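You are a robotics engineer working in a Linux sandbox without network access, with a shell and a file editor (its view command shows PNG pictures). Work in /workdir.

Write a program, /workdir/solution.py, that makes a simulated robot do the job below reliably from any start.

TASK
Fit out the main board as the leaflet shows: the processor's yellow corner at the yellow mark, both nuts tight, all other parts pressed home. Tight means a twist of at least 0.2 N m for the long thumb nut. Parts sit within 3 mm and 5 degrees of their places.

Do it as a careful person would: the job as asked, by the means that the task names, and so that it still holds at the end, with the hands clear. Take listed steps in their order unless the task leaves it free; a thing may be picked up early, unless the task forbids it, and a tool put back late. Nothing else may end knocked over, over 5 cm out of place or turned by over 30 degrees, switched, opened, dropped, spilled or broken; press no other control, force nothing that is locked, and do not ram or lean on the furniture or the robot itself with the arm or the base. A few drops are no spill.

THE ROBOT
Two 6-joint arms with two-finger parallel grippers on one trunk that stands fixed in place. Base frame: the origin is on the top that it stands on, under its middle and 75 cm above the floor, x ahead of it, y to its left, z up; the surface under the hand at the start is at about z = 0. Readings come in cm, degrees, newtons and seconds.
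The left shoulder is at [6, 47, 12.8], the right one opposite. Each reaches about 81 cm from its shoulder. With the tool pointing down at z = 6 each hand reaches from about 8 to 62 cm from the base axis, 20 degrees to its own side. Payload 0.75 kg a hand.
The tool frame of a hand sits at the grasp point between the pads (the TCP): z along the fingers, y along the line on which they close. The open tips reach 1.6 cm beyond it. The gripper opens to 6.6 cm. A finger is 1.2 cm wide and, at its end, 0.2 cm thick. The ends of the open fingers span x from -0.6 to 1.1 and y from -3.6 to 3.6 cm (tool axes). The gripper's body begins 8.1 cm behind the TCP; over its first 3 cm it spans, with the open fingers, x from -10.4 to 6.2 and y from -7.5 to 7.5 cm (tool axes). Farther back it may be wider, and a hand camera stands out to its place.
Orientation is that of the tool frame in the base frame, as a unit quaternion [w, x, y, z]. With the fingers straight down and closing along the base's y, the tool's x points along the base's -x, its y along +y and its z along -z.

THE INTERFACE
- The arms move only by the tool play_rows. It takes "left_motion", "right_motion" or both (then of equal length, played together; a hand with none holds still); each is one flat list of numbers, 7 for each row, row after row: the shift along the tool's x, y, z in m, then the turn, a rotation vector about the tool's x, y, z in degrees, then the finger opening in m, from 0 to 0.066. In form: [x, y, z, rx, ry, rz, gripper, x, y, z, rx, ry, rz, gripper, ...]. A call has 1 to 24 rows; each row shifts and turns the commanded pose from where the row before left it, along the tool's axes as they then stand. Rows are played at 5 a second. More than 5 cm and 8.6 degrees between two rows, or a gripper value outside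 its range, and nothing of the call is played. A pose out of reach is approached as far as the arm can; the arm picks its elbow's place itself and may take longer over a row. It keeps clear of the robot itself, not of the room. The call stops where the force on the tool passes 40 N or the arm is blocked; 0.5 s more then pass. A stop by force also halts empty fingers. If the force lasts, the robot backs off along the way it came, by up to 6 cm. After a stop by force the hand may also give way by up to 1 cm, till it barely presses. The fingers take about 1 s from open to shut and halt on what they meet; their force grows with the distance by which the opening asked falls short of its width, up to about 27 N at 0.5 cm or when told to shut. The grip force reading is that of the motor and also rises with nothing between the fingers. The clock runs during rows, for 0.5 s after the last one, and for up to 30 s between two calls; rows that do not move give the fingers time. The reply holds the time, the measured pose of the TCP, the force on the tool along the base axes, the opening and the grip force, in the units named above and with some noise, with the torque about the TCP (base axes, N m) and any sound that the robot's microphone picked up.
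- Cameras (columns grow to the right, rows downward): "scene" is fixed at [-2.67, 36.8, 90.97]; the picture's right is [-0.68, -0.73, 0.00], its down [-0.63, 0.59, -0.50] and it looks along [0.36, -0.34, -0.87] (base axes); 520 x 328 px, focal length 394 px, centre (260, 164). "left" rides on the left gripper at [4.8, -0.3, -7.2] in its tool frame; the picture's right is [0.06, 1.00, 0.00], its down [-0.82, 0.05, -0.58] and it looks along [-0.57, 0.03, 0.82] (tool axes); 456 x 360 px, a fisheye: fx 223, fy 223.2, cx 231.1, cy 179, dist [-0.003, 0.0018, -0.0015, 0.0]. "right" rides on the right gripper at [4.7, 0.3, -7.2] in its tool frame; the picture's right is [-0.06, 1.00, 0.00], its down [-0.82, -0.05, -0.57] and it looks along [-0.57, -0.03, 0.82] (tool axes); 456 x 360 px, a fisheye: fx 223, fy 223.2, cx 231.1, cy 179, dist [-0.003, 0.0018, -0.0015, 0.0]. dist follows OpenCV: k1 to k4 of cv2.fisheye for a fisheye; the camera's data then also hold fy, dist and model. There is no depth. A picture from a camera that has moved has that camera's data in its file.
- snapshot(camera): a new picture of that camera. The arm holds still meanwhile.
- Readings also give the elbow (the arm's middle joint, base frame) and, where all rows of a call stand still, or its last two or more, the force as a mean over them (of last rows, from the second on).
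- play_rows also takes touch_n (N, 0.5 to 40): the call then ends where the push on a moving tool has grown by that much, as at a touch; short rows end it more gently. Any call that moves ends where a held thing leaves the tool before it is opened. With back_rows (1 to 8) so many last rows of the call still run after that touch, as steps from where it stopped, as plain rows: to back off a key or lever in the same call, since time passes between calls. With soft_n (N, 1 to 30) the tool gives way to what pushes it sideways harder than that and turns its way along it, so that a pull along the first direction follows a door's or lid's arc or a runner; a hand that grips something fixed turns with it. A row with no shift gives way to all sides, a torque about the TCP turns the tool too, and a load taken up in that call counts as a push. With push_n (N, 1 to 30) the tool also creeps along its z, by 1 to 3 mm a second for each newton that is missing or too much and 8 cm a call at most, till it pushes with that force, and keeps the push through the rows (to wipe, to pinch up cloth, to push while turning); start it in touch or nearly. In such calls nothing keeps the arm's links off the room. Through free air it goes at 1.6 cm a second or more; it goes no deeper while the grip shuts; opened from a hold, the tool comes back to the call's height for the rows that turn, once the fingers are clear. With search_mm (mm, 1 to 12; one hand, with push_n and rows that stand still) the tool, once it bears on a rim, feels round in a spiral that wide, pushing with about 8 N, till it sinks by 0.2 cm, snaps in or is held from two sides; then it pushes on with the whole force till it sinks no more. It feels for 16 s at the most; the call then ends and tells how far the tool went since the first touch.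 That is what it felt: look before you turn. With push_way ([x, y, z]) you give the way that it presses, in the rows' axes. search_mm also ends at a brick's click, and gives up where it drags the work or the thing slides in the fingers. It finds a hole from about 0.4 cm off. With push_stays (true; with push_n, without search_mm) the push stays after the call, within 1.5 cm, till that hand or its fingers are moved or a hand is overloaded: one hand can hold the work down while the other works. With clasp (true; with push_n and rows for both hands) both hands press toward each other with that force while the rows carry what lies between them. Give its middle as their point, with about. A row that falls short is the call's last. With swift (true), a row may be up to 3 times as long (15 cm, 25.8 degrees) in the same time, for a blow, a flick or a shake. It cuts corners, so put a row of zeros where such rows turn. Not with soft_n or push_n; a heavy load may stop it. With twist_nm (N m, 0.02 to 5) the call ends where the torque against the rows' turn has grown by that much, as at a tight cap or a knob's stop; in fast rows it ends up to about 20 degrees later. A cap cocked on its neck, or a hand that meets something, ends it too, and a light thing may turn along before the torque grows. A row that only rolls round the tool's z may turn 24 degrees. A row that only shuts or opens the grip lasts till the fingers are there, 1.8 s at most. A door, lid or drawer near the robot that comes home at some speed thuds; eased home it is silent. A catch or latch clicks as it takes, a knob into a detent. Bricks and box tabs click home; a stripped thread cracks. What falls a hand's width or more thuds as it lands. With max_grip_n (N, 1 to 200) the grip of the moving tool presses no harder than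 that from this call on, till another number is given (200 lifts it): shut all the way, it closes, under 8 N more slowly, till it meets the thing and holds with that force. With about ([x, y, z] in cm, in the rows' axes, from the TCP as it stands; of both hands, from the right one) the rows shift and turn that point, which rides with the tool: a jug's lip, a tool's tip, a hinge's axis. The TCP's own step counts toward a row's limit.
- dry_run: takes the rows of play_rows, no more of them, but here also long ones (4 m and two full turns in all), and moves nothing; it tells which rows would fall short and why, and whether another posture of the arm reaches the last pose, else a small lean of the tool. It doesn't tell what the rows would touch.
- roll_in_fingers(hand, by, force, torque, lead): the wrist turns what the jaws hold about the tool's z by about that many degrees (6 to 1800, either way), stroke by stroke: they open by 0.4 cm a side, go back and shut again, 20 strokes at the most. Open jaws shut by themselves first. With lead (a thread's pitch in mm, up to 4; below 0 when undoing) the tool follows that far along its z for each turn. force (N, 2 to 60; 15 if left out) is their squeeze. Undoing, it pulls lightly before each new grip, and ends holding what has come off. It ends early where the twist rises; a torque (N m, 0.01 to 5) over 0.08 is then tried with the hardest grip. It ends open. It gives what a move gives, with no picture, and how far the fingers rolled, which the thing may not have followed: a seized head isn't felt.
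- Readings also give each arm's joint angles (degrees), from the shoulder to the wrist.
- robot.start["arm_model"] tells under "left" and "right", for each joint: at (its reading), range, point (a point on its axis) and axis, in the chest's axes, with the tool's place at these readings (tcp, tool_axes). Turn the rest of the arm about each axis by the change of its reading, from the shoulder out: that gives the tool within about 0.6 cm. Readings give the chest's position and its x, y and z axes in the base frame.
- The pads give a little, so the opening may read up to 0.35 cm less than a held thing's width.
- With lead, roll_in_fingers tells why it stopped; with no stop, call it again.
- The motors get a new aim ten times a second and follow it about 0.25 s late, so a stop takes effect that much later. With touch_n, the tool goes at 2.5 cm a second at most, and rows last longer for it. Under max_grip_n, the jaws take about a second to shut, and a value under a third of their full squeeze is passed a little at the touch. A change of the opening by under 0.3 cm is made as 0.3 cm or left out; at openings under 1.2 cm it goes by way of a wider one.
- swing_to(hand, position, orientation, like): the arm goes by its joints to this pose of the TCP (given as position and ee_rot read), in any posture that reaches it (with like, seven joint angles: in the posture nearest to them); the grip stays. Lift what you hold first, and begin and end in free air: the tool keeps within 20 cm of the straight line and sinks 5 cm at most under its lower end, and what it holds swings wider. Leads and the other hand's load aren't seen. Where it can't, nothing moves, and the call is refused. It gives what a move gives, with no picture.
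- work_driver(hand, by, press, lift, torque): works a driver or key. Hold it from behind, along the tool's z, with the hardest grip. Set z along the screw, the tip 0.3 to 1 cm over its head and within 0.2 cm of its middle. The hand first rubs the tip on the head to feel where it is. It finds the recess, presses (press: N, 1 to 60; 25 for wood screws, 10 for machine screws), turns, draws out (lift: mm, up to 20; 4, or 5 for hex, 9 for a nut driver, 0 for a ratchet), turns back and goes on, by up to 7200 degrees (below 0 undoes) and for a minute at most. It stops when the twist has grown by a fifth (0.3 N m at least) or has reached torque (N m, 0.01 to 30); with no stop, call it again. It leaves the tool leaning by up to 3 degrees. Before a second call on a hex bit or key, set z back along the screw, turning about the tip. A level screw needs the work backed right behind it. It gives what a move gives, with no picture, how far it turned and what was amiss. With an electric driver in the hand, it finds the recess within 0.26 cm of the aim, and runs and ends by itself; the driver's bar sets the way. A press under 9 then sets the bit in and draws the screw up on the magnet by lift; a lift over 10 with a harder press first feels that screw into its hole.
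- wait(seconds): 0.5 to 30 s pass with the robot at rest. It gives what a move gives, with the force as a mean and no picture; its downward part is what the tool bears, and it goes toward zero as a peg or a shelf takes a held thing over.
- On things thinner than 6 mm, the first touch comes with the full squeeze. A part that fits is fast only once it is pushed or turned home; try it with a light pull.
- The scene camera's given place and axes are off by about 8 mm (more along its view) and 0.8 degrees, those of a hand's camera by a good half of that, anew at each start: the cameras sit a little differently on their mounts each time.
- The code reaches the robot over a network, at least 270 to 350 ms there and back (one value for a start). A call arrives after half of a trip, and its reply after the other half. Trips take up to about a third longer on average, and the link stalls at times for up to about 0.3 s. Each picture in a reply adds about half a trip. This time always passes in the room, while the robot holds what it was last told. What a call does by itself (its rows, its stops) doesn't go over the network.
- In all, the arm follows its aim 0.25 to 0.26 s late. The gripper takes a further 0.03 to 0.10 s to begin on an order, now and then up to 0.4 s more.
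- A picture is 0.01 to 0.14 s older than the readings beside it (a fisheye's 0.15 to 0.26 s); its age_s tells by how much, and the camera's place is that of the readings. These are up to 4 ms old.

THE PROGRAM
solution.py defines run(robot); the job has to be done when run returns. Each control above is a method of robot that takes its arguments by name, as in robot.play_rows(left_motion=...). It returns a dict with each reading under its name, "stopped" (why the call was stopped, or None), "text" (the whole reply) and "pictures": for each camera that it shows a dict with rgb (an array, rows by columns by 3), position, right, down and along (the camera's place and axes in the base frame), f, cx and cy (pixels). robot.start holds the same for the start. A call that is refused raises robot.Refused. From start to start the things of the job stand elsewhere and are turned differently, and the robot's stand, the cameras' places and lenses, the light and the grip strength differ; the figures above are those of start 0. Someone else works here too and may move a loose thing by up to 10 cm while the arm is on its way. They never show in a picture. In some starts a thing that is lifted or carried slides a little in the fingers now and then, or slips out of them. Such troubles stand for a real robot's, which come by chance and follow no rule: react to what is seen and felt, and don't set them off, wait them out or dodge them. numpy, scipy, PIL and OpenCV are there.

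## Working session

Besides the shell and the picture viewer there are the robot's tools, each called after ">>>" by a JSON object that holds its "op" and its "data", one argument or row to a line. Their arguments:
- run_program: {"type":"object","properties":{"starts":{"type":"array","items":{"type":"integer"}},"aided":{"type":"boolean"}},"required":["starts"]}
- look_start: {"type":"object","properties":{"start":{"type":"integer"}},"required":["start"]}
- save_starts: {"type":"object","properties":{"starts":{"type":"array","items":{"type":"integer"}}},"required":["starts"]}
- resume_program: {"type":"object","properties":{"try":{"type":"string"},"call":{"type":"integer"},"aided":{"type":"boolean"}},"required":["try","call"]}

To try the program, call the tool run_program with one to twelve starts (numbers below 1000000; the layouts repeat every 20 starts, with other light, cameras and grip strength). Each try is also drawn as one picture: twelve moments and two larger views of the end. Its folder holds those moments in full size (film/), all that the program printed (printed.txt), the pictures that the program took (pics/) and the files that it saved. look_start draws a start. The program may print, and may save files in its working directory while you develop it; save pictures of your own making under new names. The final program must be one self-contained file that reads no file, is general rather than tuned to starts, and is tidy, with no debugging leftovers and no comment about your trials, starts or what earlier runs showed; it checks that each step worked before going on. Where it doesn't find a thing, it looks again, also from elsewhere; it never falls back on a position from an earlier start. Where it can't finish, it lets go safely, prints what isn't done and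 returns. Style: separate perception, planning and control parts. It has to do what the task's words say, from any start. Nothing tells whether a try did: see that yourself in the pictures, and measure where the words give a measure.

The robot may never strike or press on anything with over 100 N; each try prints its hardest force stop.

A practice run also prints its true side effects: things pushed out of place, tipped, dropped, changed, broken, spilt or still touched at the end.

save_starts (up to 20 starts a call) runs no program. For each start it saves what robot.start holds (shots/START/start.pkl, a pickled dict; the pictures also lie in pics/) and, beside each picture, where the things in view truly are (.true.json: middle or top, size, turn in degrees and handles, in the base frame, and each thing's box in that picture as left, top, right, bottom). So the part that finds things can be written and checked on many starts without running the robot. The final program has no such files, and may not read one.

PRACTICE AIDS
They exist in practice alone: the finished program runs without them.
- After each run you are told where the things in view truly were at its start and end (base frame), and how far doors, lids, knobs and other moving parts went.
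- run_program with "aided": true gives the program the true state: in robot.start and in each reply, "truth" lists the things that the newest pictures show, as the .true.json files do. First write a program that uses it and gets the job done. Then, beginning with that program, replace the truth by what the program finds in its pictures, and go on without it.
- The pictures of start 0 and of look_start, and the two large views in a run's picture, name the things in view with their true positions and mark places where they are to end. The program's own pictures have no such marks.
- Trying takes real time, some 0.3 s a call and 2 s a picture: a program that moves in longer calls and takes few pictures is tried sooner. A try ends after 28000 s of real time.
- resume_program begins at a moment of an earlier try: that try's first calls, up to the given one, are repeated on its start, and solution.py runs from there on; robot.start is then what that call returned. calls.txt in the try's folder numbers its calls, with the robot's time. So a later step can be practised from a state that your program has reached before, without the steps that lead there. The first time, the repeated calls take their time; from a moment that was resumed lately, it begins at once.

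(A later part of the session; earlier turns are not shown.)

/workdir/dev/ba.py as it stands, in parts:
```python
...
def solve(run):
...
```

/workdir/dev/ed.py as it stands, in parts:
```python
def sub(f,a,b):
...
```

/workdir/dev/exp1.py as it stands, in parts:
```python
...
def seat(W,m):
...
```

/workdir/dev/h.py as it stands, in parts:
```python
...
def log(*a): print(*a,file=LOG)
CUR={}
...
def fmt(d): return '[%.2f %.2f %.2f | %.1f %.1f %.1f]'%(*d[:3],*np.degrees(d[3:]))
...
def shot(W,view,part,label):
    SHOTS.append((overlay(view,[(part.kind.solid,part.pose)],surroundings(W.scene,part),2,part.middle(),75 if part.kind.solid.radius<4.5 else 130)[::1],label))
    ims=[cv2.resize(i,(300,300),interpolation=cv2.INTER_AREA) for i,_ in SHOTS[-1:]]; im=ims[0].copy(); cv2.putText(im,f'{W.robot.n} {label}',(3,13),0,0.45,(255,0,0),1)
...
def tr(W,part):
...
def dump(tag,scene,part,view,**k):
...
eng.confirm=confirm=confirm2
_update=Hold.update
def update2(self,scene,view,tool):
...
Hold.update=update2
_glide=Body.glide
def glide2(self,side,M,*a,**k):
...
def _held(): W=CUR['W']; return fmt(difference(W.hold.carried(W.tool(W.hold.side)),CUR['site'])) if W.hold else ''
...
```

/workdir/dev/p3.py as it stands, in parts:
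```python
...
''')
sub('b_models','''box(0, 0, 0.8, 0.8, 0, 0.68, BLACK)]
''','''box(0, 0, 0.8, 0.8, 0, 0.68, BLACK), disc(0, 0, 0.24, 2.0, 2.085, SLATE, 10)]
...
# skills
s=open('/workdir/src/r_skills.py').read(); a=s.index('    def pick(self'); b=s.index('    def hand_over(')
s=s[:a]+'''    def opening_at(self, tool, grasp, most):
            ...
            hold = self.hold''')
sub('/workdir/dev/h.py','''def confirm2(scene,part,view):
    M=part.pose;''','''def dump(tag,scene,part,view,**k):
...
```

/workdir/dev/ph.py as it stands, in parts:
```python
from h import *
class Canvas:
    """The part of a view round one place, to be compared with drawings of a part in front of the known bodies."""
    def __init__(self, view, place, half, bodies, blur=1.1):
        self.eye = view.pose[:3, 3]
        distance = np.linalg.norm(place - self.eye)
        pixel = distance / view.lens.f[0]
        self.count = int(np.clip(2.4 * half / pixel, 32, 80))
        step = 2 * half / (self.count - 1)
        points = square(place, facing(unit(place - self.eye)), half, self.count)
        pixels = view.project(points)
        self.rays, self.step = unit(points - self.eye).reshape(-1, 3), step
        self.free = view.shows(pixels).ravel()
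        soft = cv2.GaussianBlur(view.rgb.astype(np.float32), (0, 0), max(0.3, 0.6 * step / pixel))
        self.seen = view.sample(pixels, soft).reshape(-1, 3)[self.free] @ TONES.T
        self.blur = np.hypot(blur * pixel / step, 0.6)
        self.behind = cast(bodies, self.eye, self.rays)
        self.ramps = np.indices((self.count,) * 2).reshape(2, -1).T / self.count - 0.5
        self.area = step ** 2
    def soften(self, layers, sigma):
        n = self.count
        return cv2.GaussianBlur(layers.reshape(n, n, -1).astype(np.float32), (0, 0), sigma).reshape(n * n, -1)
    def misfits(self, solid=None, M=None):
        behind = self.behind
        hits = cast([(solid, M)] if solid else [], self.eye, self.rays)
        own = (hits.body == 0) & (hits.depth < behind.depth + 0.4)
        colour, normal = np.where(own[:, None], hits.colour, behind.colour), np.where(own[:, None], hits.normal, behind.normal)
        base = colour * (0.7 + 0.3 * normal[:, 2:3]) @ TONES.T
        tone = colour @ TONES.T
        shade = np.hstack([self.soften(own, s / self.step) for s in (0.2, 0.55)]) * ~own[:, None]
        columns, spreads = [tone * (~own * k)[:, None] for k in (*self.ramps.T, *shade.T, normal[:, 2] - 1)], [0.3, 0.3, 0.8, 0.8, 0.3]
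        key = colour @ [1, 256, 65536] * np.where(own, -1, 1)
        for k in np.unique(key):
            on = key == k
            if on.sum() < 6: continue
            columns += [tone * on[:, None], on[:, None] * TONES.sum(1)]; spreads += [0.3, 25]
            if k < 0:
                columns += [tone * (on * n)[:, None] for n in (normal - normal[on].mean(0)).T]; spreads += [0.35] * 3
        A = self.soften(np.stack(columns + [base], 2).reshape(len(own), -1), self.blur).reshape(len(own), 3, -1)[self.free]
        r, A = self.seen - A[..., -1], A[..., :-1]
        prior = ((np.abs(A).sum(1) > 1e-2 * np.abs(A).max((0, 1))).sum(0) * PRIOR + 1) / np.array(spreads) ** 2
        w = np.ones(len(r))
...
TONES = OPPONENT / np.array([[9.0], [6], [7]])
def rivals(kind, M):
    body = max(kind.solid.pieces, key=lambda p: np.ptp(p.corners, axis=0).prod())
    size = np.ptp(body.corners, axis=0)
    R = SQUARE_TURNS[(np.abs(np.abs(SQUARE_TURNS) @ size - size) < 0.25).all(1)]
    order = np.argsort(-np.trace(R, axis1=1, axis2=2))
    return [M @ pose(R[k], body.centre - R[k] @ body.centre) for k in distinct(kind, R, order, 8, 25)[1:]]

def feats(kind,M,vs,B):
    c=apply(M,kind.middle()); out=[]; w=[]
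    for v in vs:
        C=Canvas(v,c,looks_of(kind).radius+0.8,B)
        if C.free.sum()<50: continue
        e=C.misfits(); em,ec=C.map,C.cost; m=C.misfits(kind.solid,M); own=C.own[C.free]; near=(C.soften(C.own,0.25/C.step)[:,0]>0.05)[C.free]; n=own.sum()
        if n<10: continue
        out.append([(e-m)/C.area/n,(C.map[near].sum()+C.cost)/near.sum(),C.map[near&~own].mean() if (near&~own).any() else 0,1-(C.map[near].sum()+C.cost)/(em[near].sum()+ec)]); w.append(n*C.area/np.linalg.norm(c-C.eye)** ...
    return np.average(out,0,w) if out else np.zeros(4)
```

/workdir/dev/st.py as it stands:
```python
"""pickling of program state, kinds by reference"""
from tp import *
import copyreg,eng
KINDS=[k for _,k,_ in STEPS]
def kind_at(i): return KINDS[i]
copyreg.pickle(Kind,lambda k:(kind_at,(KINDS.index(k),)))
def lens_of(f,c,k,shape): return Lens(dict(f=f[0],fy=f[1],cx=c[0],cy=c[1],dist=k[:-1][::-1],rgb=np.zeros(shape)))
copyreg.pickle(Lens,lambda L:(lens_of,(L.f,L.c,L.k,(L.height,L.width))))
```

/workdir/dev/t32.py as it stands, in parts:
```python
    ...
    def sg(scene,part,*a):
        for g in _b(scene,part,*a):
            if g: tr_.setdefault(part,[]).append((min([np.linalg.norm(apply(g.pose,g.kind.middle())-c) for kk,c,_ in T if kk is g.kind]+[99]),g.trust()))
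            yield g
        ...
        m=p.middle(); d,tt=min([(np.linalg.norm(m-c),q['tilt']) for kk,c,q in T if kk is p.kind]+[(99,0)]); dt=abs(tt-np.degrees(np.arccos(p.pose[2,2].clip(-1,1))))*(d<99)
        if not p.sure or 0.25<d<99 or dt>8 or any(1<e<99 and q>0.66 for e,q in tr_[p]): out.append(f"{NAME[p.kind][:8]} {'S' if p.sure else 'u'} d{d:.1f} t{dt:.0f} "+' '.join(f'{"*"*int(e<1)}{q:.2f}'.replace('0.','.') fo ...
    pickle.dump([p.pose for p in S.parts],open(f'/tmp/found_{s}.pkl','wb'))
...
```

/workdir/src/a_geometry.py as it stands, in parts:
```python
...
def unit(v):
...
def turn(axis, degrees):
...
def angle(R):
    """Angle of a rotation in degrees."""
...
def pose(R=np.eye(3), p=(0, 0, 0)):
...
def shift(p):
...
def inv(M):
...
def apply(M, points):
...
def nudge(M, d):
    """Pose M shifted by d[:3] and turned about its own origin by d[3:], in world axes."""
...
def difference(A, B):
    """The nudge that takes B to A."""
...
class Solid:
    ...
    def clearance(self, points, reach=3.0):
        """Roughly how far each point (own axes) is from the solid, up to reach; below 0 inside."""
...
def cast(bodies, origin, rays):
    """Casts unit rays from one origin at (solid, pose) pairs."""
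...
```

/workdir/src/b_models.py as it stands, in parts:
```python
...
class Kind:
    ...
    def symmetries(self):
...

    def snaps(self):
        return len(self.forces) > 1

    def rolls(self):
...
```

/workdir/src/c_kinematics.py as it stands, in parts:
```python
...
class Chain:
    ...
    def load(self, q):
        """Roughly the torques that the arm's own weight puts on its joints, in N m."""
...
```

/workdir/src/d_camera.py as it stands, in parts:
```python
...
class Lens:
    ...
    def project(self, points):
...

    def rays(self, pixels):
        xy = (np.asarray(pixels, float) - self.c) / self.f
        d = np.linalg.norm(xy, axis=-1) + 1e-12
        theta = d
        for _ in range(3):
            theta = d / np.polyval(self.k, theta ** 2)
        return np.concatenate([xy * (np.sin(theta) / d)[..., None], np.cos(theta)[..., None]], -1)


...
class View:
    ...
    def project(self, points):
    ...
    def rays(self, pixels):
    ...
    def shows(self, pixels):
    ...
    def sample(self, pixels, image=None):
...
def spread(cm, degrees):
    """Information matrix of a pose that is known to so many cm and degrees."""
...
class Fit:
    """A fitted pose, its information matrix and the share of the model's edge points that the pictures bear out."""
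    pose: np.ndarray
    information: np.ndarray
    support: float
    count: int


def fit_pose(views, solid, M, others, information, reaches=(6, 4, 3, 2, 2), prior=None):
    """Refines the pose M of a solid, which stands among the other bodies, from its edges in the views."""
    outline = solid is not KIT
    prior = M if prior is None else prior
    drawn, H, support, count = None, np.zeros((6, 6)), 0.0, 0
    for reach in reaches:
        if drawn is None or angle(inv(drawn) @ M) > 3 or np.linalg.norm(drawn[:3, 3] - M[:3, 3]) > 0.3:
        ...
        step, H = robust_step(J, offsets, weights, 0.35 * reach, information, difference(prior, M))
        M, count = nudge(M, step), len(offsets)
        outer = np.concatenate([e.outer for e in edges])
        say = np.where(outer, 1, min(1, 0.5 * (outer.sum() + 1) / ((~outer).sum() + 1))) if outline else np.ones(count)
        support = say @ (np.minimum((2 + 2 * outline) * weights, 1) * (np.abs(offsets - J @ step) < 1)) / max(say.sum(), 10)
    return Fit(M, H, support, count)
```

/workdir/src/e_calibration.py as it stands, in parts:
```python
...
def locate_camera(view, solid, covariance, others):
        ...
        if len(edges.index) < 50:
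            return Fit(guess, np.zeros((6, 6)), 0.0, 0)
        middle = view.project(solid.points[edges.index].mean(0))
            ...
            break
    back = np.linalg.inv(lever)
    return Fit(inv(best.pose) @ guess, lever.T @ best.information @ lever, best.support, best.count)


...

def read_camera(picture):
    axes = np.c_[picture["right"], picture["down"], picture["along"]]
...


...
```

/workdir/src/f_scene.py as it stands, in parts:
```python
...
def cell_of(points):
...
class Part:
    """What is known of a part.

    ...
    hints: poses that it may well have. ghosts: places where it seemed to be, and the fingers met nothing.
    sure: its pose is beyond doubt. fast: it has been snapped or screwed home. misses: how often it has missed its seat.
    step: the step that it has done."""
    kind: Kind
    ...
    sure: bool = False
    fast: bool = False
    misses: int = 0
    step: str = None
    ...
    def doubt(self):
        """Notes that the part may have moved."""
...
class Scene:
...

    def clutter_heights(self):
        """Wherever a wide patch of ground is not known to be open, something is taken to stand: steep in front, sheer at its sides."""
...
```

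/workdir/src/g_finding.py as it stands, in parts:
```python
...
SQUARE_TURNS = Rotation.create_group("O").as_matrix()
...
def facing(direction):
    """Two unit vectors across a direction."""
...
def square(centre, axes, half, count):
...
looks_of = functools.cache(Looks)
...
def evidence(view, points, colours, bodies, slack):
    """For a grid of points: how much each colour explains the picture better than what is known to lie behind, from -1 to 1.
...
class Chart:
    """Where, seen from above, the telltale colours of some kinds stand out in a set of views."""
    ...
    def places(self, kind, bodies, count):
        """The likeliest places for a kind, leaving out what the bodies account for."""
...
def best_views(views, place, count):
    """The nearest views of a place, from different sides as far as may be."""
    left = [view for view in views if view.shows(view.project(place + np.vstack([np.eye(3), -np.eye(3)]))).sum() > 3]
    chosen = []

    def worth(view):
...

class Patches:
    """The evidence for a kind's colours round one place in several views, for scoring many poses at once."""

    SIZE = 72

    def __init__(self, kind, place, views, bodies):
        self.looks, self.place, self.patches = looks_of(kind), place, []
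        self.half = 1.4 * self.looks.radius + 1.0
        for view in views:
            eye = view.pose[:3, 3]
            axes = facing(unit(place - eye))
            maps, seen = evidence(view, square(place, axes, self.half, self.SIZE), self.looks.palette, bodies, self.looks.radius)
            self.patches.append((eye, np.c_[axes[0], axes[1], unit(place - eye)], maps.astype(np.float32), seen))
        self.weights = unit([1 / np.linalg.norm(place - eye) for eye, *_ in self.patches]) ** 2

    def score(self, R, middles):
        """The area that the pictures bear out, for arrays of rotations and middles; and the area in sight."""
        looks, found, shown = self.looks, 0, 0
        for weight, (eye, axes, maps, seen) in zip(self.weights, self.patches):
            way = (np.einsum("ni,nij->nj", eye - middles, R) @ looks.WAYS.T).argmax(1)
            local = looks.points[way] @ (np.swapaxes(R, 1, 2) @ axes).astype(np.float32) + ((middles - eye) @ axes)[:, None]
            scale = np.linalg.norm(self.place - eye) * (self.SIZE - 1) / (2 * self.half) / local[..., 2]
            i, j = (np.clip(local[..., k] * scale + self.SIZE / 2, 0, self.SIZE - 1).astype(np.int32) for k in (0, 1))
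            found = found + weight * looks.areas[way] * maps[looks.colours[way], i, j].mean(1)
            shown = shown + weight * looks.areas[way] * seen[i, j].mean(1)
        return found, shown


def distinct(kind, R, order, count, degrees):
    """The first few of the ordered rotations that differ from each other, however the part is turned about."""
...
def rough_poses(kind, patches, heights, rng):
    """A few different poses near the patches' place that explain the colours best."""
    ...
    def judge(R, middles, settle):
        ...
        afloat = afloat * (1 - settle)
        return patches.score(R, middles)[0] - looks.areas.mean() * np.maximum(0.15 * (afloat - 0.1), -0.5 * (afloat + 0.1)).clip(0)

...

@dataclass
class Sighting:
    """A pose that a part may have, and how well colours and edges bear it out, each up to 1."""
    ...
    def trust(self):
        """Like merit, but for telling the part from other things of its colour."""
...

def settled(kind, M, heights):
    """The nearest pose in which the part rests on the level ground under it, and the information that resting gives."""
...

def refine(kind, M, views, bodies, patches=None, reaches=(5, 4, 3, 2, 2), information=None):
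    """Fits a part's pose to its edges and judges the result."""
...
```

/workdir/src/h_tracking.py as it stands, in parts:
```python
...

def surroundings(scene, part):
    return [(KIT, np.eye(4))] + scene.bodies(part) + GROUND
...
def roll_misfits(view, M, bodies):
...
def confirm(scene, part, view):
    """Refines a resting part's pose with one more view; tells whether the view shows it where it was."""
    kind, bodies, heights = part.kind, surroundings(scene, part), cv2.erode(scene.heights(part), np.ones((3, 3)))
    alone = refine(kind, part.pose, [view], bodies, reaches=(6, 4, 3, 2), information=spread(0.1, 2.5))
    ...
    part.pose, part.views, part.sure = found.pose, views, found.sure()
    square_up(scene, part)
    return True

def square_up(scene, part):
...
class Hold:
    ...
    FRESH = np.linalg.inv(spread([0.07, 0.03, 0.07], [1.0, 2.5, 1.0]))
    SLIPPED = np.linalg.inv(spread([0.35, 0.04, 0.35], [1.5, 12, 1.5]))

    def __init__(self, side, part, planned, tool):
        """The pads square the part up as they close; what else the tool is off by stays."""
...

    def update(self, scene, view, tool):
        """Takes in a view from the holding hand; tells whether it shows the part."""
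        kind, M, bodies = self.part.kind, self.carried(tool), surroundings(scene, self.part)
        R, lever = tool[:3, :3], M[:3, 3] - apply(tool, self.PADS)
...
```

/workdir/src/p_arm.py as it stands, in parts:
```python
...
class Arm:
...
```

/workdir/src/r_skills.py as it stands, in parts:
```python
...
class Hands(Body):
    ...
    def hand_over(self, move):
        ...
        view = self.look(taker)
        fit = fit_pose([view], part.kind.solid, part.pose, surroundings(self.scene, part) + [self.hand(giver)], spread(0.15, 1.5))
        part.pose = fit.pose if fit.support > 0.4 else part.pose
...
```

```bash
cd /workdir; cp -r src /tmp/src_backup_1620; cat dev/ed.py; python3 - <<'E'
import re
p='src/g_finding.py'; s=open(p).read()
a=s.index('class Patches:'); b=s.index('def distinct(')
s=s[:a]+'''class Patches:
    """The evidence for a kind's colours round one place in several views, for scoring many poses at once."""

    SIZE = 72

    def __init__(self, kind, place, views, bodies):
        self.looks, self.place, self.patches = looks_of(kind), place, []
        self.half = 1.4 * self.looks.radius + 1.0
        for view in views:
            eye = view.pose[:3, 3]
            axes = facing(unit(place - eye))
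            maps, _ = evidence(view, square(place, axes, self.half, self.SIZE), self.looks.palette, bodies, self.looks.radius)
            self.patches.append((eye, np.c_[axes[0], axes[1], unit(place - eye)], maps.astype(np.float32)))
        self.weights = unit([1 / np.linalg.norm(place - eye) for eye, *_ in self.patches]) ** 2

    def score(self, R, middles):
        """The area that the pictures bear out, for arrays of rotations and middles."""
        looks, found = self.looks, 0
        for weight, (eye, axes, maps) in zip(self.weights, self.patches):
            way = (np.einsum("ni,nij->nj", eye - middles, R) @ looks.WAYS.T).argmax(1)
            local = looks.points[way] @ (np.swapaxes(R, 1, 2) @ axes).astype(np.float32) + ((middles - eye) @ axes)[:, None]
            scale = np.linalg.norm(self.place - eye) * (self.SIZE - 1) / (2 * self.half) / local[..., 2]
            i, j = (np.clip(local[..., k] * scale + self.SIZE / 2, 0, self.SIZE - 1).astype(np.int32) for k in (0, 1))
            found = found + weight * looks.areas[way] * maps[looks.colours[way], i, j].mean(1)
        return found


'''+s[b:]
s=s.replace("patches.score(R, middles)[0] -","patches.score(R, middles) -")
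s=s.replace('''    left = [view for view in views if view.shows(view.project(place + np.vstack([np.eye(3), -np.eye(3)]))).sum() > 3]
''','''    left = [view for view in views if view.shows(view.project(place + np.vstack([np.eye(3), -np.eye(3)]))).sum() > 3
            and view.distance(place) < 42]
''')
a=s.index('@dataclass\nclass Sighting'); b=s.index('def settled(')
s=s[:a]+'''class Canvas:
    """What a view shows round one place, to be compared with drawings of the known bodies."""

    TONES = OPPONENT / np.array([[9.0], [6], [7]])

    def __init__(self, view, place, half, bodies):
        self.eye, pixel = view.pose[:3, 3], view.distance(place) / view.lens.f[0]
        self.count = int(np.clip(2.4 * half / pixel, 32, 72))
        self.step = 2 * half / (self.count - 1)
        points = square(place, facing(unit(place - self.eye)), half, self.count)
        pixels, self.rays = view.project(points), unit(points - self.eye).reshape(-1, 3)
        soft = cv2.GaussianBlur(view.rgb, (0, 0), max(0.3, 0.6 * self.step / pixel))
        self.free = view.shows(pixels).ravel()
        self.seen = view.sample(pixels, soft).reshape(-1, 3)[self.free] @ self.TONES.T
        self.blur, self.behind = np.hypot(1.1 * pixel, 0.6 * self.step), cast(bodies, self.eye, self.rays)

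    def soften(self, layers, cm):
        layers = layers.reshape(self.count, self.count, -1).astype(np.float32)
        return cv2.GaussianBlur(layers, (0, 0), cm / self.step).reshape(len(self.rays), -1)

    def drawing(self, hits, own):
        """The picture to expect with a part on the own pixels, and the ways in which light, shade and sheen may change it, and how far."""
        colour = np.where(own[:, None], hits.colour, self.behind.colour)
        normal = np.where(own[:, None], hits.normal, self.behind.normal)
        tone, ramps = colour @ self.TONES.T, np.indices((self.count,) * 2).reshape(2, -1) / self.count - 0.5
        shades = [self.soften(own, cm)[:, 0] for cm in (0.2, 0.55)]
        ways = [tone * (~own * k)[:, None] for k in (*ramps, *shades, normal[:, 2] - 1)]
        extents, surfaces = [0.3, 0.3, 0.8, 0.8, 0.3], colour @ [1, 256, 65536] * np.where(own, -1, 1)
        for surface in np.unique(surfaces):
            on = surfaces == surface
            if on.sum() > 5:
                slants = (normal - normal[on].mean(0)).T if surface < 0 else []
                ways += [on[:, None] * self.TONES.sum(1)] + [tone * (on * k)[:, None] for k in (1, *slants)]
                extents += [25, 0.3] + [0.35] * len(slants)
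        layers = self.soften(np.stack([tone * (0.7 + 0.3 * normal[:, 2:3])] + ways, 2), self.blur).reshape(len(own), 3, -1)[self.free]
        return layers[..., 0], layers[..., 1:], np.array(extents)

    def misfits(self, hits, own):
        """How far each pixel is from the drawing in the light that fits best, and how unlikely that light is."""
        expected, ways, extents = self.drawing(hits, own)
        sizes = np.abs(ways).sum(1)
        stiffness = (0.3 * (sizes > 0.01 * sizes.max(0)).sum(0) + 1) / extents ** 2
        rest, errors = self.seen - expected, np.zeros(len(expected))
        for _ in range(3):
            weighted = (ways / (1 + errors / 4)[:, None, None]).reshape(-1, len(extents))
            light = np.linalg.solve(weighted.T @ ways.reshape(weighted.shape) + np.diag(stiffness), weighted.T @ rest.ravel())
            errors = ((rest - ways @ light) ** 2).sum(1)
        return 4 * np.log1p(errors / 4), stiffness @ light ** 2

    def explained(self, solid, M):
        """The share of the misfit at its place that goes away when a solid is drawn in, and the area of the solid in sight."""
        hits = cast([(solid, M)], self.eye, self.rays)
        own = (hits.body == 0) & (hits.depth < self.behind.depth + 0.4)
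        if own[self.free].sum() < 10:
            return 0.0, 0.0
        near = self.soften(own, 0.25)[self.free, 0] > 0.05
        before, after = (errors[near].sum() + cost for errors, cost in (self.misfits(hits, on) for on in (own & False, own)))
        return max(1 - after / before, -0.5), own[self.free].sum() * self.step ** 2


def likeness(kind, M, views, bodies):
    """How much better the views are explained with a part in a pose than without it, up to 1."""
    middle = apply(M, kind.middle())
    shares, areas = np.transpose([Canvas(view, middle, looks_of(kind).radius + 0.8, bodies).explained(kind.solid, M) for view in views])
    weights = areas / np.square([view.distance(middle) for view in views])
    return shares @ weights / (weights.sum() + 1e-9)


@dataclass
class Sighting:
    """A pose that a part may have, and how well its edges and its looks bear it out, each up to 1.

    lead: by how much it beats the poses that it could be mistaken for."""
    kind: Kind
    pose: np.ndarray
    edges: float = 0.0
    likeness: float = 0.0
    resting: bool = False
    lead: float = 0.0

    def middle(self):
        return apply(self.pose, self.kind.middle())

    def merit(self):
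        return self.edges + self.likeness + 0.05 * self.resting

    def sure(self, views):
        return self.merit() > 1.1 and self.lead > 0.1 and sum(view.distance(self.middle()) < 32 for view in views) > 1


'''+s[b:]
a=s.index('def refine(')
s=s[:a]+'''def rivals(kind, M):
    """The other poses in which the bulk of the part would take up the same room."""
    bulk = max(kind.solid.pieces, key=lambda piece: np.ptp(piece.corners, axis=0).prod())
    size = np.ptp(bulk.corners, axis=0)
    R = SQUARE_TURNS[(np.abs(np.abs(SQUARE_TURNS) @ size - size) < 0.25).all(1)]
    return [M @ pose(R[k], bulk.centre - R[k] @ bulk.centre) for k in distinct(kind, R, np.argsort(-np.trace(R, 0, 1, 2)), 8, 25)[1:]]


class Judge:
    """Weighs poses of a part against a set of views."""

    def __init__(self, kind, views, bodies, heights):
        self.kind, self.views, self.bodies, self.heights = kind, views, bodies, heights

    def refine(self, M, information, reaches):
        """Fits a pose to the edges; one that floats or sinks into its ground is worth less."""
        fit = fit_pose(self.views, self.kind.solid, M, self.bodies, spread(0.3, 8) if information is None else information, reaches)
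        outline = apply(fit.pose, looks_of(self.kind).outline + self.kind.middle())
        gaps = outline[:, 2] - self.heights[cell_of(outline)]
        worth = 0.5 if np.quantile(gaps, 0.1) < -0.3 else 0.8 if gaps.min() > 0.6 else 1
        return Sighting(self.kind, fit.pose, worth * fit.support, resting=information is not None)

    def ranked(self, poses, reaches, least=0.0):
        """What the poses lead to, left free or made to rest, the best first."""
        found = [self.refine(*start, reaches) for M in poses for start in ((M, None), settled(self.kind, M, self.heights))]
        found = sorted(found, key=lambda sighting: -sighting.edges)
        found = [sighting for sighting in found[:5] if sighting.edges >= max(found[0].edges - 0.2, least)]
        for sighting in found:
            sighting.likeness = likeness(self.kind, sighting.pose, self.views[:3], self.bodies)
        return sorted(found, key=lambda sighting: -sighting.merit())

    def best(self, poses):
        """The best sighting that some rough poses lead to, or None."""
        found = self.ranked(poses, (5, 4, 3, 2, 2)) if self.views else []
        if not found or found[0].merit() < 0.5:
            return found[0] if found else None
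        found += self.ranked([sighting.pose for sighting in found[:2]], (4, 3, 2, 2))
        best = max(found, key=Sighting.merit)
        found += self.ranked(rivals(self.kind, best.pose), (5, 4, 3, 2, 2), best.edges - 0.35)
        best = max(found, key=Sighting.merit)
        best.lead = best.merit() - max([s.merit() for s in found if self.kind.askew(s.pose, best.pose) > 40 + 10 * self.kind.rolls()] + [0])
        return best


def sight(kind, place, views, bodies, heights, rng):
    """The best sighting of a kind of part near a place, or None."""
    views = best_views(views, place, 5)
    packed = [shift(p) @ pose(turn(Z, a)) for p in kind.packed if np.linalg.norm(p + kind.middle() - place) < 0.1
              for a in range(0, 360 // min(kind.turns, 4), 90 if kind is PROCESSOR else 180)]
    return Judge(kind, views, bodies, heights).best(packed or (views and rough_poses(kind, Patches(kind, place, views, bodies), heights, rng)))


def overlaps(sighting, bodies):
    inner = 0.8 * (sighting.kind.solid.points - sighting.kind.middle()) + sighting.kind.middle()
    return any((solid.clearance(apply(inv(M) @ sighting.pose, inner)) < 0).mean() > 0.15 for solid, M in bodies)


def sightings(scene, part, chart, views, rng):
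    """Sightings of a part: at its hints, at the places made for it, and where the chart shows its colour."""
    kind, known = part.kind, scene.bodies()
    bodies, heights = scene.surroundings(), scene.supports()
    for M in part.hints.values():
        yield Judge(kind, best_views(views, apply(M, kind.middle()), 5), bodies, heights).best([M])
    for place in itertools.chain([p + kind.middle() for p in kind.packed], chart.places(kind, known, 5)):
        yield sight(kind, place, views, bodies, heights, rng)


def find_parts(scene, parts, views, rng, least=0.75):
    """Places those of the parts that the views show with the least merit; big ones first, as they hide others.

    For the rest, it notes where to look closer."""
    missing = sorted(parts, key=lambda part: -looks_of(part.kind).areas.mean())
    chart = Chart(scene, views, list({part.kind: None for part in missing}))
    for part in missing:
        best, top = None, 0.4
        for found in filter(None, sightings(scene, part, chart, views, rng)):
            merit = found.merit() * 0.75 ** sum(np.linalg.norm(ghost - found.middle()) < 0.7 for ghost in part.ghosts)
            if merit > top and not overlaps(found, scene.bodies()):
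                best, top = found, merit
            if top > 1.25 and best.sure(views):
                break
        if best:
            part.place = best.middle()
        if top > least:
            part.pose, part.views = best.pose, best_views(views, part.place, 4)
            part.sure = best.sure(part.views)
'''
open(p,'w').write(s)

import sys; sys.path.insert(0,'dev')
from ed import sub
sub('d_camera','''    def rays(self, pixels):
        return self.lens.rays(pixels) @ self.pose[:3, :3].T
''','''    def rays(self, pixels):
        return self.lens.rays(pixels) @ self.pose[:3, :3].T

    def distance(self, place):
        return np.linalg.norm(place - self.pose[:3, 3])
''')
sub('b_models','''    def snaps(self):''','''    def askew(self, A, B):
        """The angle between two of its poses, whichever way round it is counted."""
        return np.min(angle(inv(A) @ B @ self.symmetries()))

    def snaps(self):''')
sub('f_scene','''    def clutter_heights(self):''','''    def surroundings(self, without=None):
        return [(KIT, np.eye(4))] + self.bodies(without) + GROUND

    def supports(self, without=None):
        """The heights of what a part could rest on."""
        return cv2.erode(self.heights(without), np.ones((3, 3)))

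    def clutter_heights(self):''')
E
sed -n 18,78p src/a_geometry.py
```

```text
def sub(f,a,b):
    f='/workdir/src/'+f if not f.startswith('/') else f
    f=f if f.endswith('.py') else f+'.py'
    s=open(f).read()
    if a not in s: print('MISSING',f,a[:70]); return
    open(f,'w').write(s.replace(a,b))
def unit(v):
    v = np.asarray(v, float)
    return v / (np.linalg.norm(v, axis=-1, keepdims=True) + 1e-12)


def rot(v):
    """Rotation matrix of a rotation vector in radians."""
    return cv2.Rodrigues(np.asarray(v, float))[0]


def turn(axis, degrees):
    return rot(unit(axis) * np.radians(degrees))


def rotvec(R):
    return Rotation.from_matrix(R[:3, :3]).as_rotvec()


def angle(R):
    """Angle of a rotation in degrees."""
    return np.degrees(np.arccos(np.clip((np.trace(R[:3, :3]) - 1) / 2, -1, 1)))


def between(a, b):
    """Smallest rotation that turns direction a into direction b."""
    axis = np.cross(unit(a), unit(b))
    return rot(unit(axis) * np.arctan2(np.linalg.norm(axis), unit(a) @ unit(b)))


def pose(R=np.eye(3), p=(0, 0, 0)):
    M = np.eye(4)
    M[:3, :3], M[:3, 3] = R, p
    return M


def shift(p):
    return pose(p=p)


def inv(M):
    return pose(M[:3, :3].T, -M[:3, :3].T @ M[:3, 3])


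def apply(M, points):
    return np.asarray(points) @ M[:3, :3].T + M[:3, 3]


def nudge(M, d):
    """Pose M shifted by d[:3] and turned about its own origin by d[3:], in world axes."""
    return pose(rot(d[3:]) @ M[:3, :3], M[:3, 3] + d[:3])


def difference(A, B):
    """The nudge that takes B to A."""
    return np.r_[A[:3, 3] - B[:3, 3], rotvec(A[:3, :3] @ B[:3, :3].T)]


def blend(A, B, s):
    return nudge(A, s * difference(B, A))
```

```bash
cd /workdir; python3 - <<'E'
import sys; sys.path.insert(0,'dev')
from ed import sub
sub('b_models','return np.min(angle(inv(A) @ B @ self.symmetries()))','return min(angle(inv(A) @ B @ S) for S in self.symmetries())')
sub('d_camera','''    """A fitted pose, its information matrix and the share of the model's edge points that the pictures bear out."""
    pose: np.ndarray
    information: np.ndarray
    support: float
    count: int
''','''    """A fitted pose, its information matrix, the number of the model's edge points and the share that the pictures bear out.

    match: the like share with the outline counting most, which suits small things."""
    pose: np.ndarray
    information: np.ndarray
    count: int
    support: float
    match: float = 0.0
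''')
sub('d_camera','''    outline = solid is not KIT
    prior = M if prior is None else prior
    drawn, H, support, count = None, np.zeros((6, 6)), 0.0, 0
''','''    prior, drawn = M if prior is None else prior, None
''')
sub('d_camera','''        M, count = nudge(M, step), len(offsets)
        outer = np.concatenate([e.outer for e in edges])
        say = np.where(outer, 1, min(1, 0.5 * (outer.sum() + 1) / ((~outer).sum() + 1))) if outline else np.ones(count)
        support = say @ (np.minimum((2 + 2 * outline) * weights, 1) * (np.abs(offsets - J @ step) < 1)) / max(say.sum(), 10)
    return Fit(M, H, support, count)
''','''        M = nudge(M, step)
    met, outer = weights * (np.abs(offsets - J @ step) < 1), np.concatenate([e.outer for e in edges])
    say = np.where(outer, 1, min(1, 0.5 * (outer.sum() + 1) / ((~outer).sum() + 1)))
    return Fit(M, H, len(met), np.minimum(2 * met, 1).sum() / max(len(met), 10), say @ np.minimum(4 * met, 1) / max(say.sum(), 10))
''')
sub('e_calibration','return Fit(guess, np.zeros((6, 6)), 0.0, 0)','return Fit(guess, np.zeros((6, 6)), 0, 0.0)')
sub('e_calibration','''    back = np.linalg.inv(lever)
''','')
sub('e_calibration','best.support, best.count)','best.count, best.support)')
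sub('g_finding','worth * fit.support','worth * fit.match')
sub('g_finding','''    def sure(self, views):
        return self.merit() > 1.1 and self.lead > 0.1 and sum(view.distance(self.middle()) < 32 for view in views) > 1
''','''    def clear(self):
        return self.merit() > 1.1 and self.lead > 0.1
''')
sub('g_finding','''    def best(self, poses):
        """The best sighting that some rough poses lead to, or None."""''','''    def best(self, poses, trust=0.0):
        """The best sighting that some rough poses lead to, or None. A rival has to be better by more than trust."""''')
sub('g_finding','''        found += self.ranked(rivals(self.kind, best.pose), (5, 4, 3, 2, 2), best.edges - 0.35)
        best = max(found, key=Sighting.merit)
''','''        found += self.ranked(rivals(self.kind, best.pose), (5, 4, 3, 2, 2), best.edges - 0.35)
        best = max(found, key=lambda sighting: sighting.merit() + trust * (sighting is best))
''')
sub('g_finding','''        best.lead = best.merit() - max([s.merit() for s in found if self.kind.askew(s.pose, best.pose) > 40 + 10 * self.kind.rolls()] + [0])
''','''        best.lead = best.merit() + trust - max([s.merit() for s in found if self.kind.askew(s.pose, best.pose) > 50] + [0])
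''')
sub('g_finding','if top > 1.25 and best.sure(views):','if top > 1.25 and best.clear():')
sub('g_finding','''            part.sure = best.sure(part.views)
''','''            part.sure = best.clear() and sum(view.distance(part.place) < 32 for view in part.views) > 1
            part.alarms *= "last" in part.hints and np.linalg.norm(part.hints["last"][:3, 3] - part.pose[:3, 3]) < 0.5
''')
sub('f_scene','''    sure: its pose is beyond doubt. fast: it has been snapped or screwed home. misses: how often it has missed its seat.
    step: the step that it has done."""''','''    sure: its pose is beyond doubt. alarms: how often it was wrongly thought to have left that pose.
    fast: it has been snapped or screwed home. misses: how often it has missed its seat. step: the step that it has done."""''')
sub('f_scene','''    fast: bool = False
''','''    alarms: int = 0
    fast: bool = False
''')
s=open('src/h_tracking.py').read()
a=s.index('def surroundings'); b=s.index('ROLLS =')
s=s[:a]+s[b:]
a=s.index('    kind, bodies, heights = part.kind'); b=s.index('    square_up(scene, part)\n    return True')
s=s[:a]+'''    kind, bodies = part.kind, scene.surroundings(part)
    fit = fit_pose([view], kind.solid, part.pose, bodies, spread(0.1, 2.5), (6, 4, 3, 2))
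    if min(fit.match - 0.05, likeness(kind, fit.pose, [view], bodies)) < 0.35 - 0.15 * part.alarms:
        part.alarms += 1
        return False
    views = [view] + best_views(part.views, part.middle(), 3)
    found = Judge(kind, views, bodies, scene.supports(part)).best([fit.pose], 0.1)
    part.pose, part.views, part.sure = found.pose, views, found.clear()
'''+s[b:]
s=s.replace('surroundings(scene, part)','scene.surroundings(part)').replace('surroundings(scene, self.part)','scene.surroundings(self.part)')
open('src/h_tracking.py','w').write(s)
sub('r_skills','surroundings(self.scene, part)','self.scene.surroundings(part)')
sub('/workdir/dev/h.py','surroundings(W.scene,part)','W.scene.surroundings(part)')
E
grep -n "Fit(" src/*.py dev/*.py | head; sed -i 's/g\.trust()/g.merit()/; s/q>0.66/q>1.0/' dev/t32.py
sed -i 's/tr_.setdefault(part,\[\]).append((\(.*\),g.merit()))/tr_.setdefault(part,[]).append((\1,g.merit(),g.lead))/; s/for e,q in tr_\[p\]):/for e,q,l in tr_[p]):/; s/{q:.2f}.\.replace(.0\..,.\..) for e,q in tr_\[p\]/XX/' dev/t32.py; grep -n "XX\|tr_" dev/t32.py | cut -c1-330
```

```text
src/d_camera.py:174:    return Fit(M, H, len(met), np.minimum(2 * met, 1).sum() / max(len(met), 10), say @ np.minimum(4 * met, 1) / max(say.sum(), 10))
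src/e_calibration.py:151:            return Fit(guess, np.zeros((6, 6)), 0, 0.0)
src/e_calibration.py:163:    return Fit(inv(best.pose) @ guess, lever.T @ best.information @ lever, best.count, best.support)
10:    S.parts=[Part(k) for _,k,_ in STEPS]; S.floor=Scene().floor; tr_={}
14:            if g: tr_.setdefault(part,[]).append((min([np.linalg.norm(apply(g.pose,g.kind.middle())-c) for kk,c,_ in T if kk is g.kind]+[99]),g.merit(),g.lead))
20:        if not p.sure or 0.25<d<99 or dt>8 or any(1<e<99 and q>1.0 for e,q,l in tr_[p]): out.append(f"{NAME[p.kind][:8]} {'S' if p.sure else 'u'} d{d:.1f} t{dt:.0f} "+' '.join(f'{"*"*int(e<1)}XX))
```

```bash
cd /workdir; python3 - <<'E'
s=open('dev/t32.py').read()
s=s.replace('''f'{"*"*int(e<1)}XX))''','''f'{"*"*int(e<1)}{q:.2f}/{l:.1f}'.replace('0.','.') for e,q,l in tr_[p] if q>0.6))''')
open('dev/t32.py','w').write(s)
E
(python3 dev/t32.py 0 > /tmp/o0.txt 2>&1 & python3 dev/t32.py 1 > /tmp/o1.txt 2>&1; wait); cat /tmp/o0.txt /tmp/o1.txt | cut -c1-420 | head -60
```

```text
1 33 s: memory m u d0.1 t2 *1.10/.1 *1.26/.5 | memory m u d0.2 t4 *1.09/.1 *1.07/.0
12 29 s: chipset  u d0.1 t2 *1.15/.1 .63/.1 .63/.1 | yellow p u d0.1 t0 *1.52/.4 | heat sin u d0.1 t1 *1.41/.3 | nut u d0.1 t0 *1.00/1.0 .66/.0 *1.01/1.0 .65/.2 *.93/.9
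3 18 s: memory m u d0.1 t1 *1.50/.5 | green ca u d0.2 t0 *1.22/.2
100 22 s: yellow p u d0.1 t1 *1.42/.2
105 25 s: chipset  u d0.1 t1 *1.06/.3 *1.05/.1 *1.03/.2 *1.02/.3 | memory m u d0.0 t1 *1.35/.7
108 22 s: orange m u d0.0 t0 .83/.1 *1.54/1.5 | memory m S d0.4 t2 *1.30/.4
111 31 s: processo u d0.1 t0 *1.01/.2 | chipset  u d0.1 t1 *.98/.1 .62/.0 .62/.0 *.98/.1 *.90/.0
114 26 s: processo u d0.1 t2 *1.09/.3 | yellow p S d0.3 t2 *1.40/.3 | heat sin S d0.9 t4 *1.27/.5
116 24 s: heat sin u d0.1 t0 *1.32/.3 | memory m u d0.1 t3 *1.31/.6
10 30 s: purple m S d0.1 t13 *1.16/.2
2 18 s: 
7 24 s: beeper u d0.1 t0 *1.42/.1
104 22 s: yellow p u d0.1 t0 *1.42/.0
106 22 s: green ca u d0.1 t0 *1.42/.2
109 20 s: 
113 20 s: green ca u d0.1 t0 *1.00/.3
115 23 s: 
117 21 s: white pl u d99.0 t0 1.05/.1 .61/.1 | yellow p u d0.2 t0 *1.46/.2 | memory m u d0.1 t4 *1.01/.1 *1.01/.1 | green ca u d0.1 t0 *1.34/.4
```

```bash
cd /workdir; python3 - <<'E'
s=open('src/h_tracking.py').read()
a=s.index('    def update(self, scene, view, tool):')
s=s[:a]+'''    def update(self, views, bodies, tool):
        """Takes in a view from the holding hand, and perhaps one from the other; tells whether they leave no doubt.

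        One view alone is not trusted with a slip."""
        kind, M = self.part.kind, self.carried(tool)
        R, lever = tool[:3, :3], M[:3, 3] - apply(tool, self.PADS)
        spin = np.block([[R, -np.cross(lever, R.T).T], [np.zeros((3, 3)), R]])

        def best_fit(starts, covariance, reaches):
            information = np.linalg.inv(spin @ covariance @ spin.T)
            fits = [fit_pose(views, kind.solid, nudge(M, spin @ start), bodies, information, reaches) for start in starts]
            fits = sorted(fits, key=lambda fit: -fit.match)[:4]
            return max(((fit.match + likeness(kind, fit.pose, views, bodies), fit) for fit in fits), key=lambda pair: pair[0])

        prior = self.covariance + 0.3 * self.FRESH
        merit, fit = best_fit([np.zeros(6)], prior, (5, 4, 3, 2, 2))
        self.merits = [merit]
        if merit < 1.45:
            slipped = best_fit(self.SLIPS, self.SLIPPED, (8, 6, 4, 3, 2, 2, 2))
            self.merits += [slipped[0]]
            self.slip = np.linalg.solve(spin, difference(slipped[1].pose, M))
            if slipped[0] > merit + 0.1:
                if len(views) == 1:
                    return False
                (merit, fit), prior = slipped, self.SLIPPED
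        if merit < 0.7:
            return False
        sight = np.r_[unit(self.PADS - CAMERA_PLACE), 0, 0, 0]
        unmodelled = np.linalg.inv(spread(0.015 * len(views), 0.8)) + np.outer(sight, sight) * (0.1 if len(views) == 1 else 0.04) ** 2
        H = spin.T @ fit.information @ spin
        H, change = np.linalg.solve(np.eye(6) + H @ unmodelled, H), np.linalg.solve(spin, difference(fit.pose, M))
        self.covariance = np.linalg.inv(np.linalg.inv(prior) + H)
        self.change = self.covariance @ H @ change
        self.grasp.poses = (inv(nudge(M, spin @ self.covariance @ H @ change)) @ tool)[None]
        if kind is BEEPER:
            self.weigh_rolls(sum(roll_misfits(view, self.carried(tool), bodies) for view in views))
        self.part.pose = self.carried(tool)
        return True
'''
s=s.replace('''    SLIPPED = np.linalg.inv(spread([0.35, 0.04, 0.35], [1.5, 12, 1.5]))
''','''    SLIPPED = np.linalg.inv(spread([0.35, 0.04, 0.35], [1.5, 12, 1.5]))
    SLIPS = [np.r_[x, 0, z, 0, a, 0] for x, z in ((0, 0), (0, 0.5), (0.4, 0.2), (-0.4, 0.2), (0, -0.4), (0, -0.9)) for a in (-0.3, 0, 0.3)]
''')
open('src/h_tracking.py','w').write(s)
E
cat > dev/t40.py <<'E'
import os,sys; os.chdir('/tmp'); sys.path.insert(0,'/workdir/dev')
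from h import *
import glob,collections
for f in sorted(glob.glob('/workdir/runs/024_*/data/*_held.pkl'))[int(sys.argv[1])::2]:
    D=pickle.load(open(f,'rb')); i=D['i']; kind=STEPS[i][1]; v=D['view']
    bodies=[(KIT,np.eye(4))]+[(STEPS[j][1].solid,M) for j,M in enumerate(D['poses']) if M is not None and j!=i]+GROUND
    H=Hold.__new__(Hold); H.part=Part(kind,D['poses'][i]); H.grasp=D['grasp']; H.covariance=D['cov']; H.misfits=np.zeros(30)
    def err(M):
        T=D['truth']; T=T['things'] if isinstance(T,dict) else T; c=[t for t in T if KIND.get(NAMES.get(t['name'])) is kind]; m=apply(M,kind.middle())
        if not c: return 'T-'
        t=min(c,key=lambda t:np.linalg.norm(np.array(t['centre'])-D['o']-m)); return 'e%.2f/%.0f'%(np.linalg.norm(m-np.array(t['centre'])+D['o']+[-.1,0,0]),t['tilt']-np.degrees(np.arccos(M[2,2].clip(-1,1))))
    e0=err(H.carried(D['tool'])); t=time.time(); r=h._update(H,[v],bodies,D['tool']) if 0 else _update0(H,[v],bodies,D['tool']) if 0 else Hold.update0(H,[v],bodies,D['tool'])
    print(NAME[kind][:6],f.split('/')[-3][9:]+'/'+f[-12:-9],r,np.round(H.merits,2),e0,err(H.carried(D['tool'])),fmt(H.slip) if len(H.merits)>1 and H.merits[1]>H.merits[0]+0.05 else '','%.1fs'%(time.time()-t))
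E
python3 - <<'E'
s=open('/workdir/dev/h.py').read()
a=s.index('_update=Hold.update'); b=s.index('_glide=Body.glide')
s=s[:a]+'''Hold.update0=Hold.update
def update2(self,views,bodies,tool):
    W=CUR['W']; dump('held',W.scene,self.part,views,tool=tool,grasp=self.grasp,cov=self.covariance,hands=[(W.arms[s].width,W.tool(s)) for s in SIDES]); r=Hold.update0(self,views,bodies,tool)
    log(f'  held{len(views)} {r} m',' '.join('%.2f'%m for m in self.merits),'' if all(v.located for v in views) else 'noloc',fmt(self.change) if r else fmt(self.slip) if len(self.merits)>1 else '',f'w {W.arms[self.side].width:.2f}',tr(W,self.part)); shot(W,views[-1],self.part,'held'); return r
Hold.update=update2
'''+s[b:]
open('/workdir/dev/h.py','w').write(s)
s=open('/workdir/dev/t40.py').read()
s=s.replace("h._update(H,[v],bodies,D['tool']) if 0 else _update0(H,[v],bodies,D['tool']) if 0 else ","")
open('/workdir/dev/t40.py','w').write(s)
E
(python3 dev/t40.py 0 > /tmp/o0.txt 2>&1 & python3 dev/t40.py 1 > /tmp/o1.txt 2>&1; wait); cat /tmp/o0.txt /tmp/o1.txt | wc -l; cat /tmp/o0.txt /tmp/o1.txt | sort | awk '$3=="False" || $4 ~ /^\[0/ || $4 ~ /^\[1\.[0-1]/' | cut -c1-110 | head -70
```

```text
212
beeper 3/072 False [1.44 1.67] e0.06/-1 e0.06/-1 [-0.04 0.08 0.03 | 0.3 1.7 -1.0] 0.2s
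beeper 7/073 True [1.08 1.08] e0.22/3 e0.20/3  0.2s
beeper 7/081 True [0.9  0.89] e0.20/4 e0.18/3  0.2s
beeper 7/091 False [0.56 1.01] e0.97/37 e0.97/37 [0.02 0.02 -0.35 | 0.2 23.2 -0.2] 0.2s
beeper 7/101 False [0.67 0.96] e1.19/51 e1.19/51 [-0.44 0.02 0.24 | 0.1 22.7 -0.1] 0.2s
beeper 7/112 False [0.68 0.83] e1.31/51 e1.31/51 [-0.36 0.01 0.18 | 0.0 16.5 -0.1] 0.2s
beeper 7/123 False [0.67 0.9 ] e1.22/51 e1.22/51 [0.68 0.01 0.36 | -0.5 -27.9 -0.5] 0.2s
beeper 7/125 False [0.64 0.83] e1.19/52 e1.19/52 [0.70 0.01 0.30 | -0.6 -27.2 -0.3] 0.2s
beeper 7/136 False [0.61 0.78] e1.26/52 e1.26/52 [0.36 0.00 0.33 | 0.0 18.8 -0.0] 0.2s
beeper 7/144 False [0.69 1.11] e1.25/50 e1.25/50 [-0.28 0.03 -0.07 | 0.3 26.7 -0.3] 0.2s
beeper 7/154 False [0.45 0.71] e1.42/67 e1.42/67 [0.59 0.01 0.22 | -0.2 2.6 -0.0] 0.2s
beeper 7/165 False [0.65 0.83] e1.42/67 e1.42/67 [0.79 0.00 -0.06 | -0.2 -22.1 -0.0] 0.2s
beeper 7/173 False [0.66 0.8 ] e1.41/68 e1.41/68 [0.91 0.00 -0.06 | 0.1 -22.4 0.2] 0.2s
beeper 7/176 False [0.94 1.12] e1.50/69 e1.50/69 [0.86 -0.01 -0.05 | 0.1 -21.7 -0.1] 0.2s
beeper 7/197 True [1.1  1.11] e0.23/-0 e0.20/-1  0.2s
beeper 7/206 False [0.77 0.97] e0.36/6 e0.36/6 [0.19 0.01 -0.43 | 0.0 5.3 0.0] 0.2s
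chipse 1/106 True [1.13 1.14] e0.13/-2 e0.07/-0  0.7s
chipse 1/108 True [0.97 0.98] e0.15/-0 e0.12/-1  0.7s
chipse 10/087 True [0.91 0.98] e0.10/0 e0.10/1 [-0.03 0.01 0.11 | 0.1 1.3 -0.2] 0.4s
chipse 10/090 True [0.89 0.89] e0.11/2 e0.12/-0  0.4s
chipse 10/104 True [0.84 0.93] e0.15/-4 e0.12/-5 [-0.13 -0.01 0.60 | -0.0 -8.0 -0.6] 0.4s
chipse 10/106 True [0.83 0.87] e0.13/4 e0.06/3  0.4s
chipse 2/108 True [0.95 1.  ] e0.07/-0 e0.06/-1 [0.01 -0.00 -0.02 | -0.5 -1.9 -0.2] 0.4s
chipse 3/111 True [0.87 0.83] e0.08/-1 e0.08/-1  0.4s
chipse 3/113 False [0.83 0.94] e0.18/-0 e0.18/-0 [-0.62 -0.00 0.48 | 0.9 -19.4 0.5] 0.4s
chipse 3/138 False [1.11 1.27] e0.15/-4 e0.15/-4 [0.04 0.04 -0.09 | 1.5 -5.3 -0.5] 0.4s
chipse 3/141 True [1.19 1.19] e0.15/2 e0.13/1  0.5s
chipse 7/229 False [0.98 1.2 ] e0.19/-3 e0.19/-3 [0.07 0.05 -0.07 | -0.8 4.0 0.1] 0.4s
chipse 7/231 False [0.96 1.13] e0.14/-4 e0.14/-4 [0.07 -0.02 0.04 | -0.4 5.2 -0.2] 0.4s
chipse 7/254 True [0.87 0.88] e0.14/-4 e0.14/-3  0.5s
chipse 7/257 True [0.87 0.88] e0.10/3 e0.10/2  0.4s
fan 3/624 True [1.03 1.03] e0.17/1 e0.08/1  0.4s
green  3/773 True [0.88 0.93] e0.11/1 e0.12/1  0.3s
memory 3/645 True [1.06 1.08] e0.21/1 e0.21/1  0.3s
memory 3/657 True [0.93 1.01] e0.31/5 e0.30/3 [-0.12 -0.02 0.00 | -0.5 4.0 -0.2] 0.3s
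memory 3/677 True [1.06 1.06] e0.10/1 e0.10/1  0.3s
memory 3/689 True [1.04 1.06] e0.19/2 e0.20/0  0.3s
memory 3/700 False [0.87 1.03] e0.30/1 e0.30/1 [-0.08 0.00 -0.16 | 0.0 -2.7 0.2] 0.3s
memory 3/702 True [1.06 1.06] e0.14/1 e0.17/1  0.3s
nut 3/365 True [0.95 1.03] e0.19/1 e0.16/1 [-0.18 0.02 0.25 | -0.3 5.1 0.3] 0.3s
nut 3/449 False [0.21 0.42] e0.20/1 e0.20/1 [0.25 0.04 -0.16 | 0.6 -1.1 0.1] 0.2s
nut 3/463 False [1.43 1.55] e0.21/0 e0.21/0 [0.07 0.05 -0.19 | -0.3 -0.7 -0.1] 0.2s
nut 3/465 False [1.25 1.44] e0.15/1 e0.15/1 [0.09 0.01 -0.15 | 0.3 -1.0 0.0] 0.2s
proces 1/054 True [1.14 1.15] e0.21/2 e0.16/2  0.4s
proces 10/052 True [1.02 1.01] e0.07/2 e0.05/2  0.3s
proces 12/054 True [1.17 1.2 ] e0.15/1 e0.11/1  0.3s
proces 2/055 True [1.17 1.2 ] e0.12/1 e0.10/1  0.3s
purple 10/154 False [1.36 1.48] e0.15/1 e0.15/1 [0.00 -0.00 0.01 | -0.2 0.3 0.3] 0.2s
purple 2/190 False [1.18 1.42] e0.36/4 e0.36/4 [0.18 0.01 -0.42 | 0.1 -3.8 -0.1] 0.2s
purple 3/200 False [1.37 1.61] e0.26/4 e0.26/4 [0.17 0.01 -0.28 | -0.0 -3.9 0.1] 0.2s
white  10/211 True [0.89 0.96] T- T- [-0.10 -0.00 0.27 | -0.6 7.9 -0.0] 0.2s
white  2/257 False [0.9  1.24] T- T- [0.17 0.02 -0.08 | 0.2 -10.2 0.1] 0.2s
white  2/259 False [0.76 0.98] T- T- [0.08 0.02 -0.43 | 0.2 -18.3 0.1] 0.2s
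white  2/261 False [0.54 0.69] T- T- [-0.44 0.01 0.44 | -0.3 27.4 0.2] 0.2s
white  2/268 False [0.51 0.62] T- T- [-0.45 0.00 0.36 | 0.0 27.8 -0.0] 0.2s
white  2/275 False [0.31 0.57] T- T- [-0.62 0.03 0.32 | -0.9 34.6 -0.1] 0.2s
white  2/277 False [0.37 0.53] T- T- [-0.58 0.00 0.31 | -0.2 34.6 0.2] 0.2s
white  2/286 False [0.26 0.63] T- T- [0.02 -0.00 0.46 | -0.1 -2.5 0.1] 0.2s
white  2/288 False [0.35 0.48] T- T- [-0.44 0.00 -0.64 | -0.1 31.8 -0.0] 0.2s
white  2/297 False [0.33 0.84] T- T- [0.41 0.00 -0.46 | -0.1 -25.6 0.2] 0.2s
white  2/317 False [0.75 1.06] T- T- [0.25 0.04 -0.37 | -0.1 -2.1 0.3] 0.2s
white  2/319 False [0.27 1.17] T- T- [-0.06 0.01 -0.25 | -0.3 -13.8 0.0] 0.2s
white  2/321 False [0.4  0.29] T- T-  0.1s
white  2/466 False [1.16 1.58] T- T- [0.26 -0.00 -0.47 | 0.0 -1.2 -0.2] 0.2s
white  2/468 False [1.25 1.5 ] T- T- [0.08 -0.00 -0.14 | 0.1 -1.0 -0.2] 0.2s
white  2/478 False [1.14 1.47] T- T- [0.00 0.00 -0.14 | -0.1 -3.7 0.3] 0.2s
white  2/480 False [1.37 1.51] T- T- [0.21 0.00 -0.31 | -0.1 -16.1 0.2] 0.1s
white  2/490 False [0.82 1.35] T- T- [-0.26 -0.00 -1.05 | -0.1 11.9 0.2] 0.1s
white  3/248 False [0.61 0.72] T- T- [-0.09 -0.00 -0.05 | 0.1 -24.5 -0.3] 0.2s
white  3/250 False [0.58 0.93] e0.32/-23 e0.32/-23 [0.27 0.01 0.44 | 0.1 0.3 -0.0] 0.1s
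```

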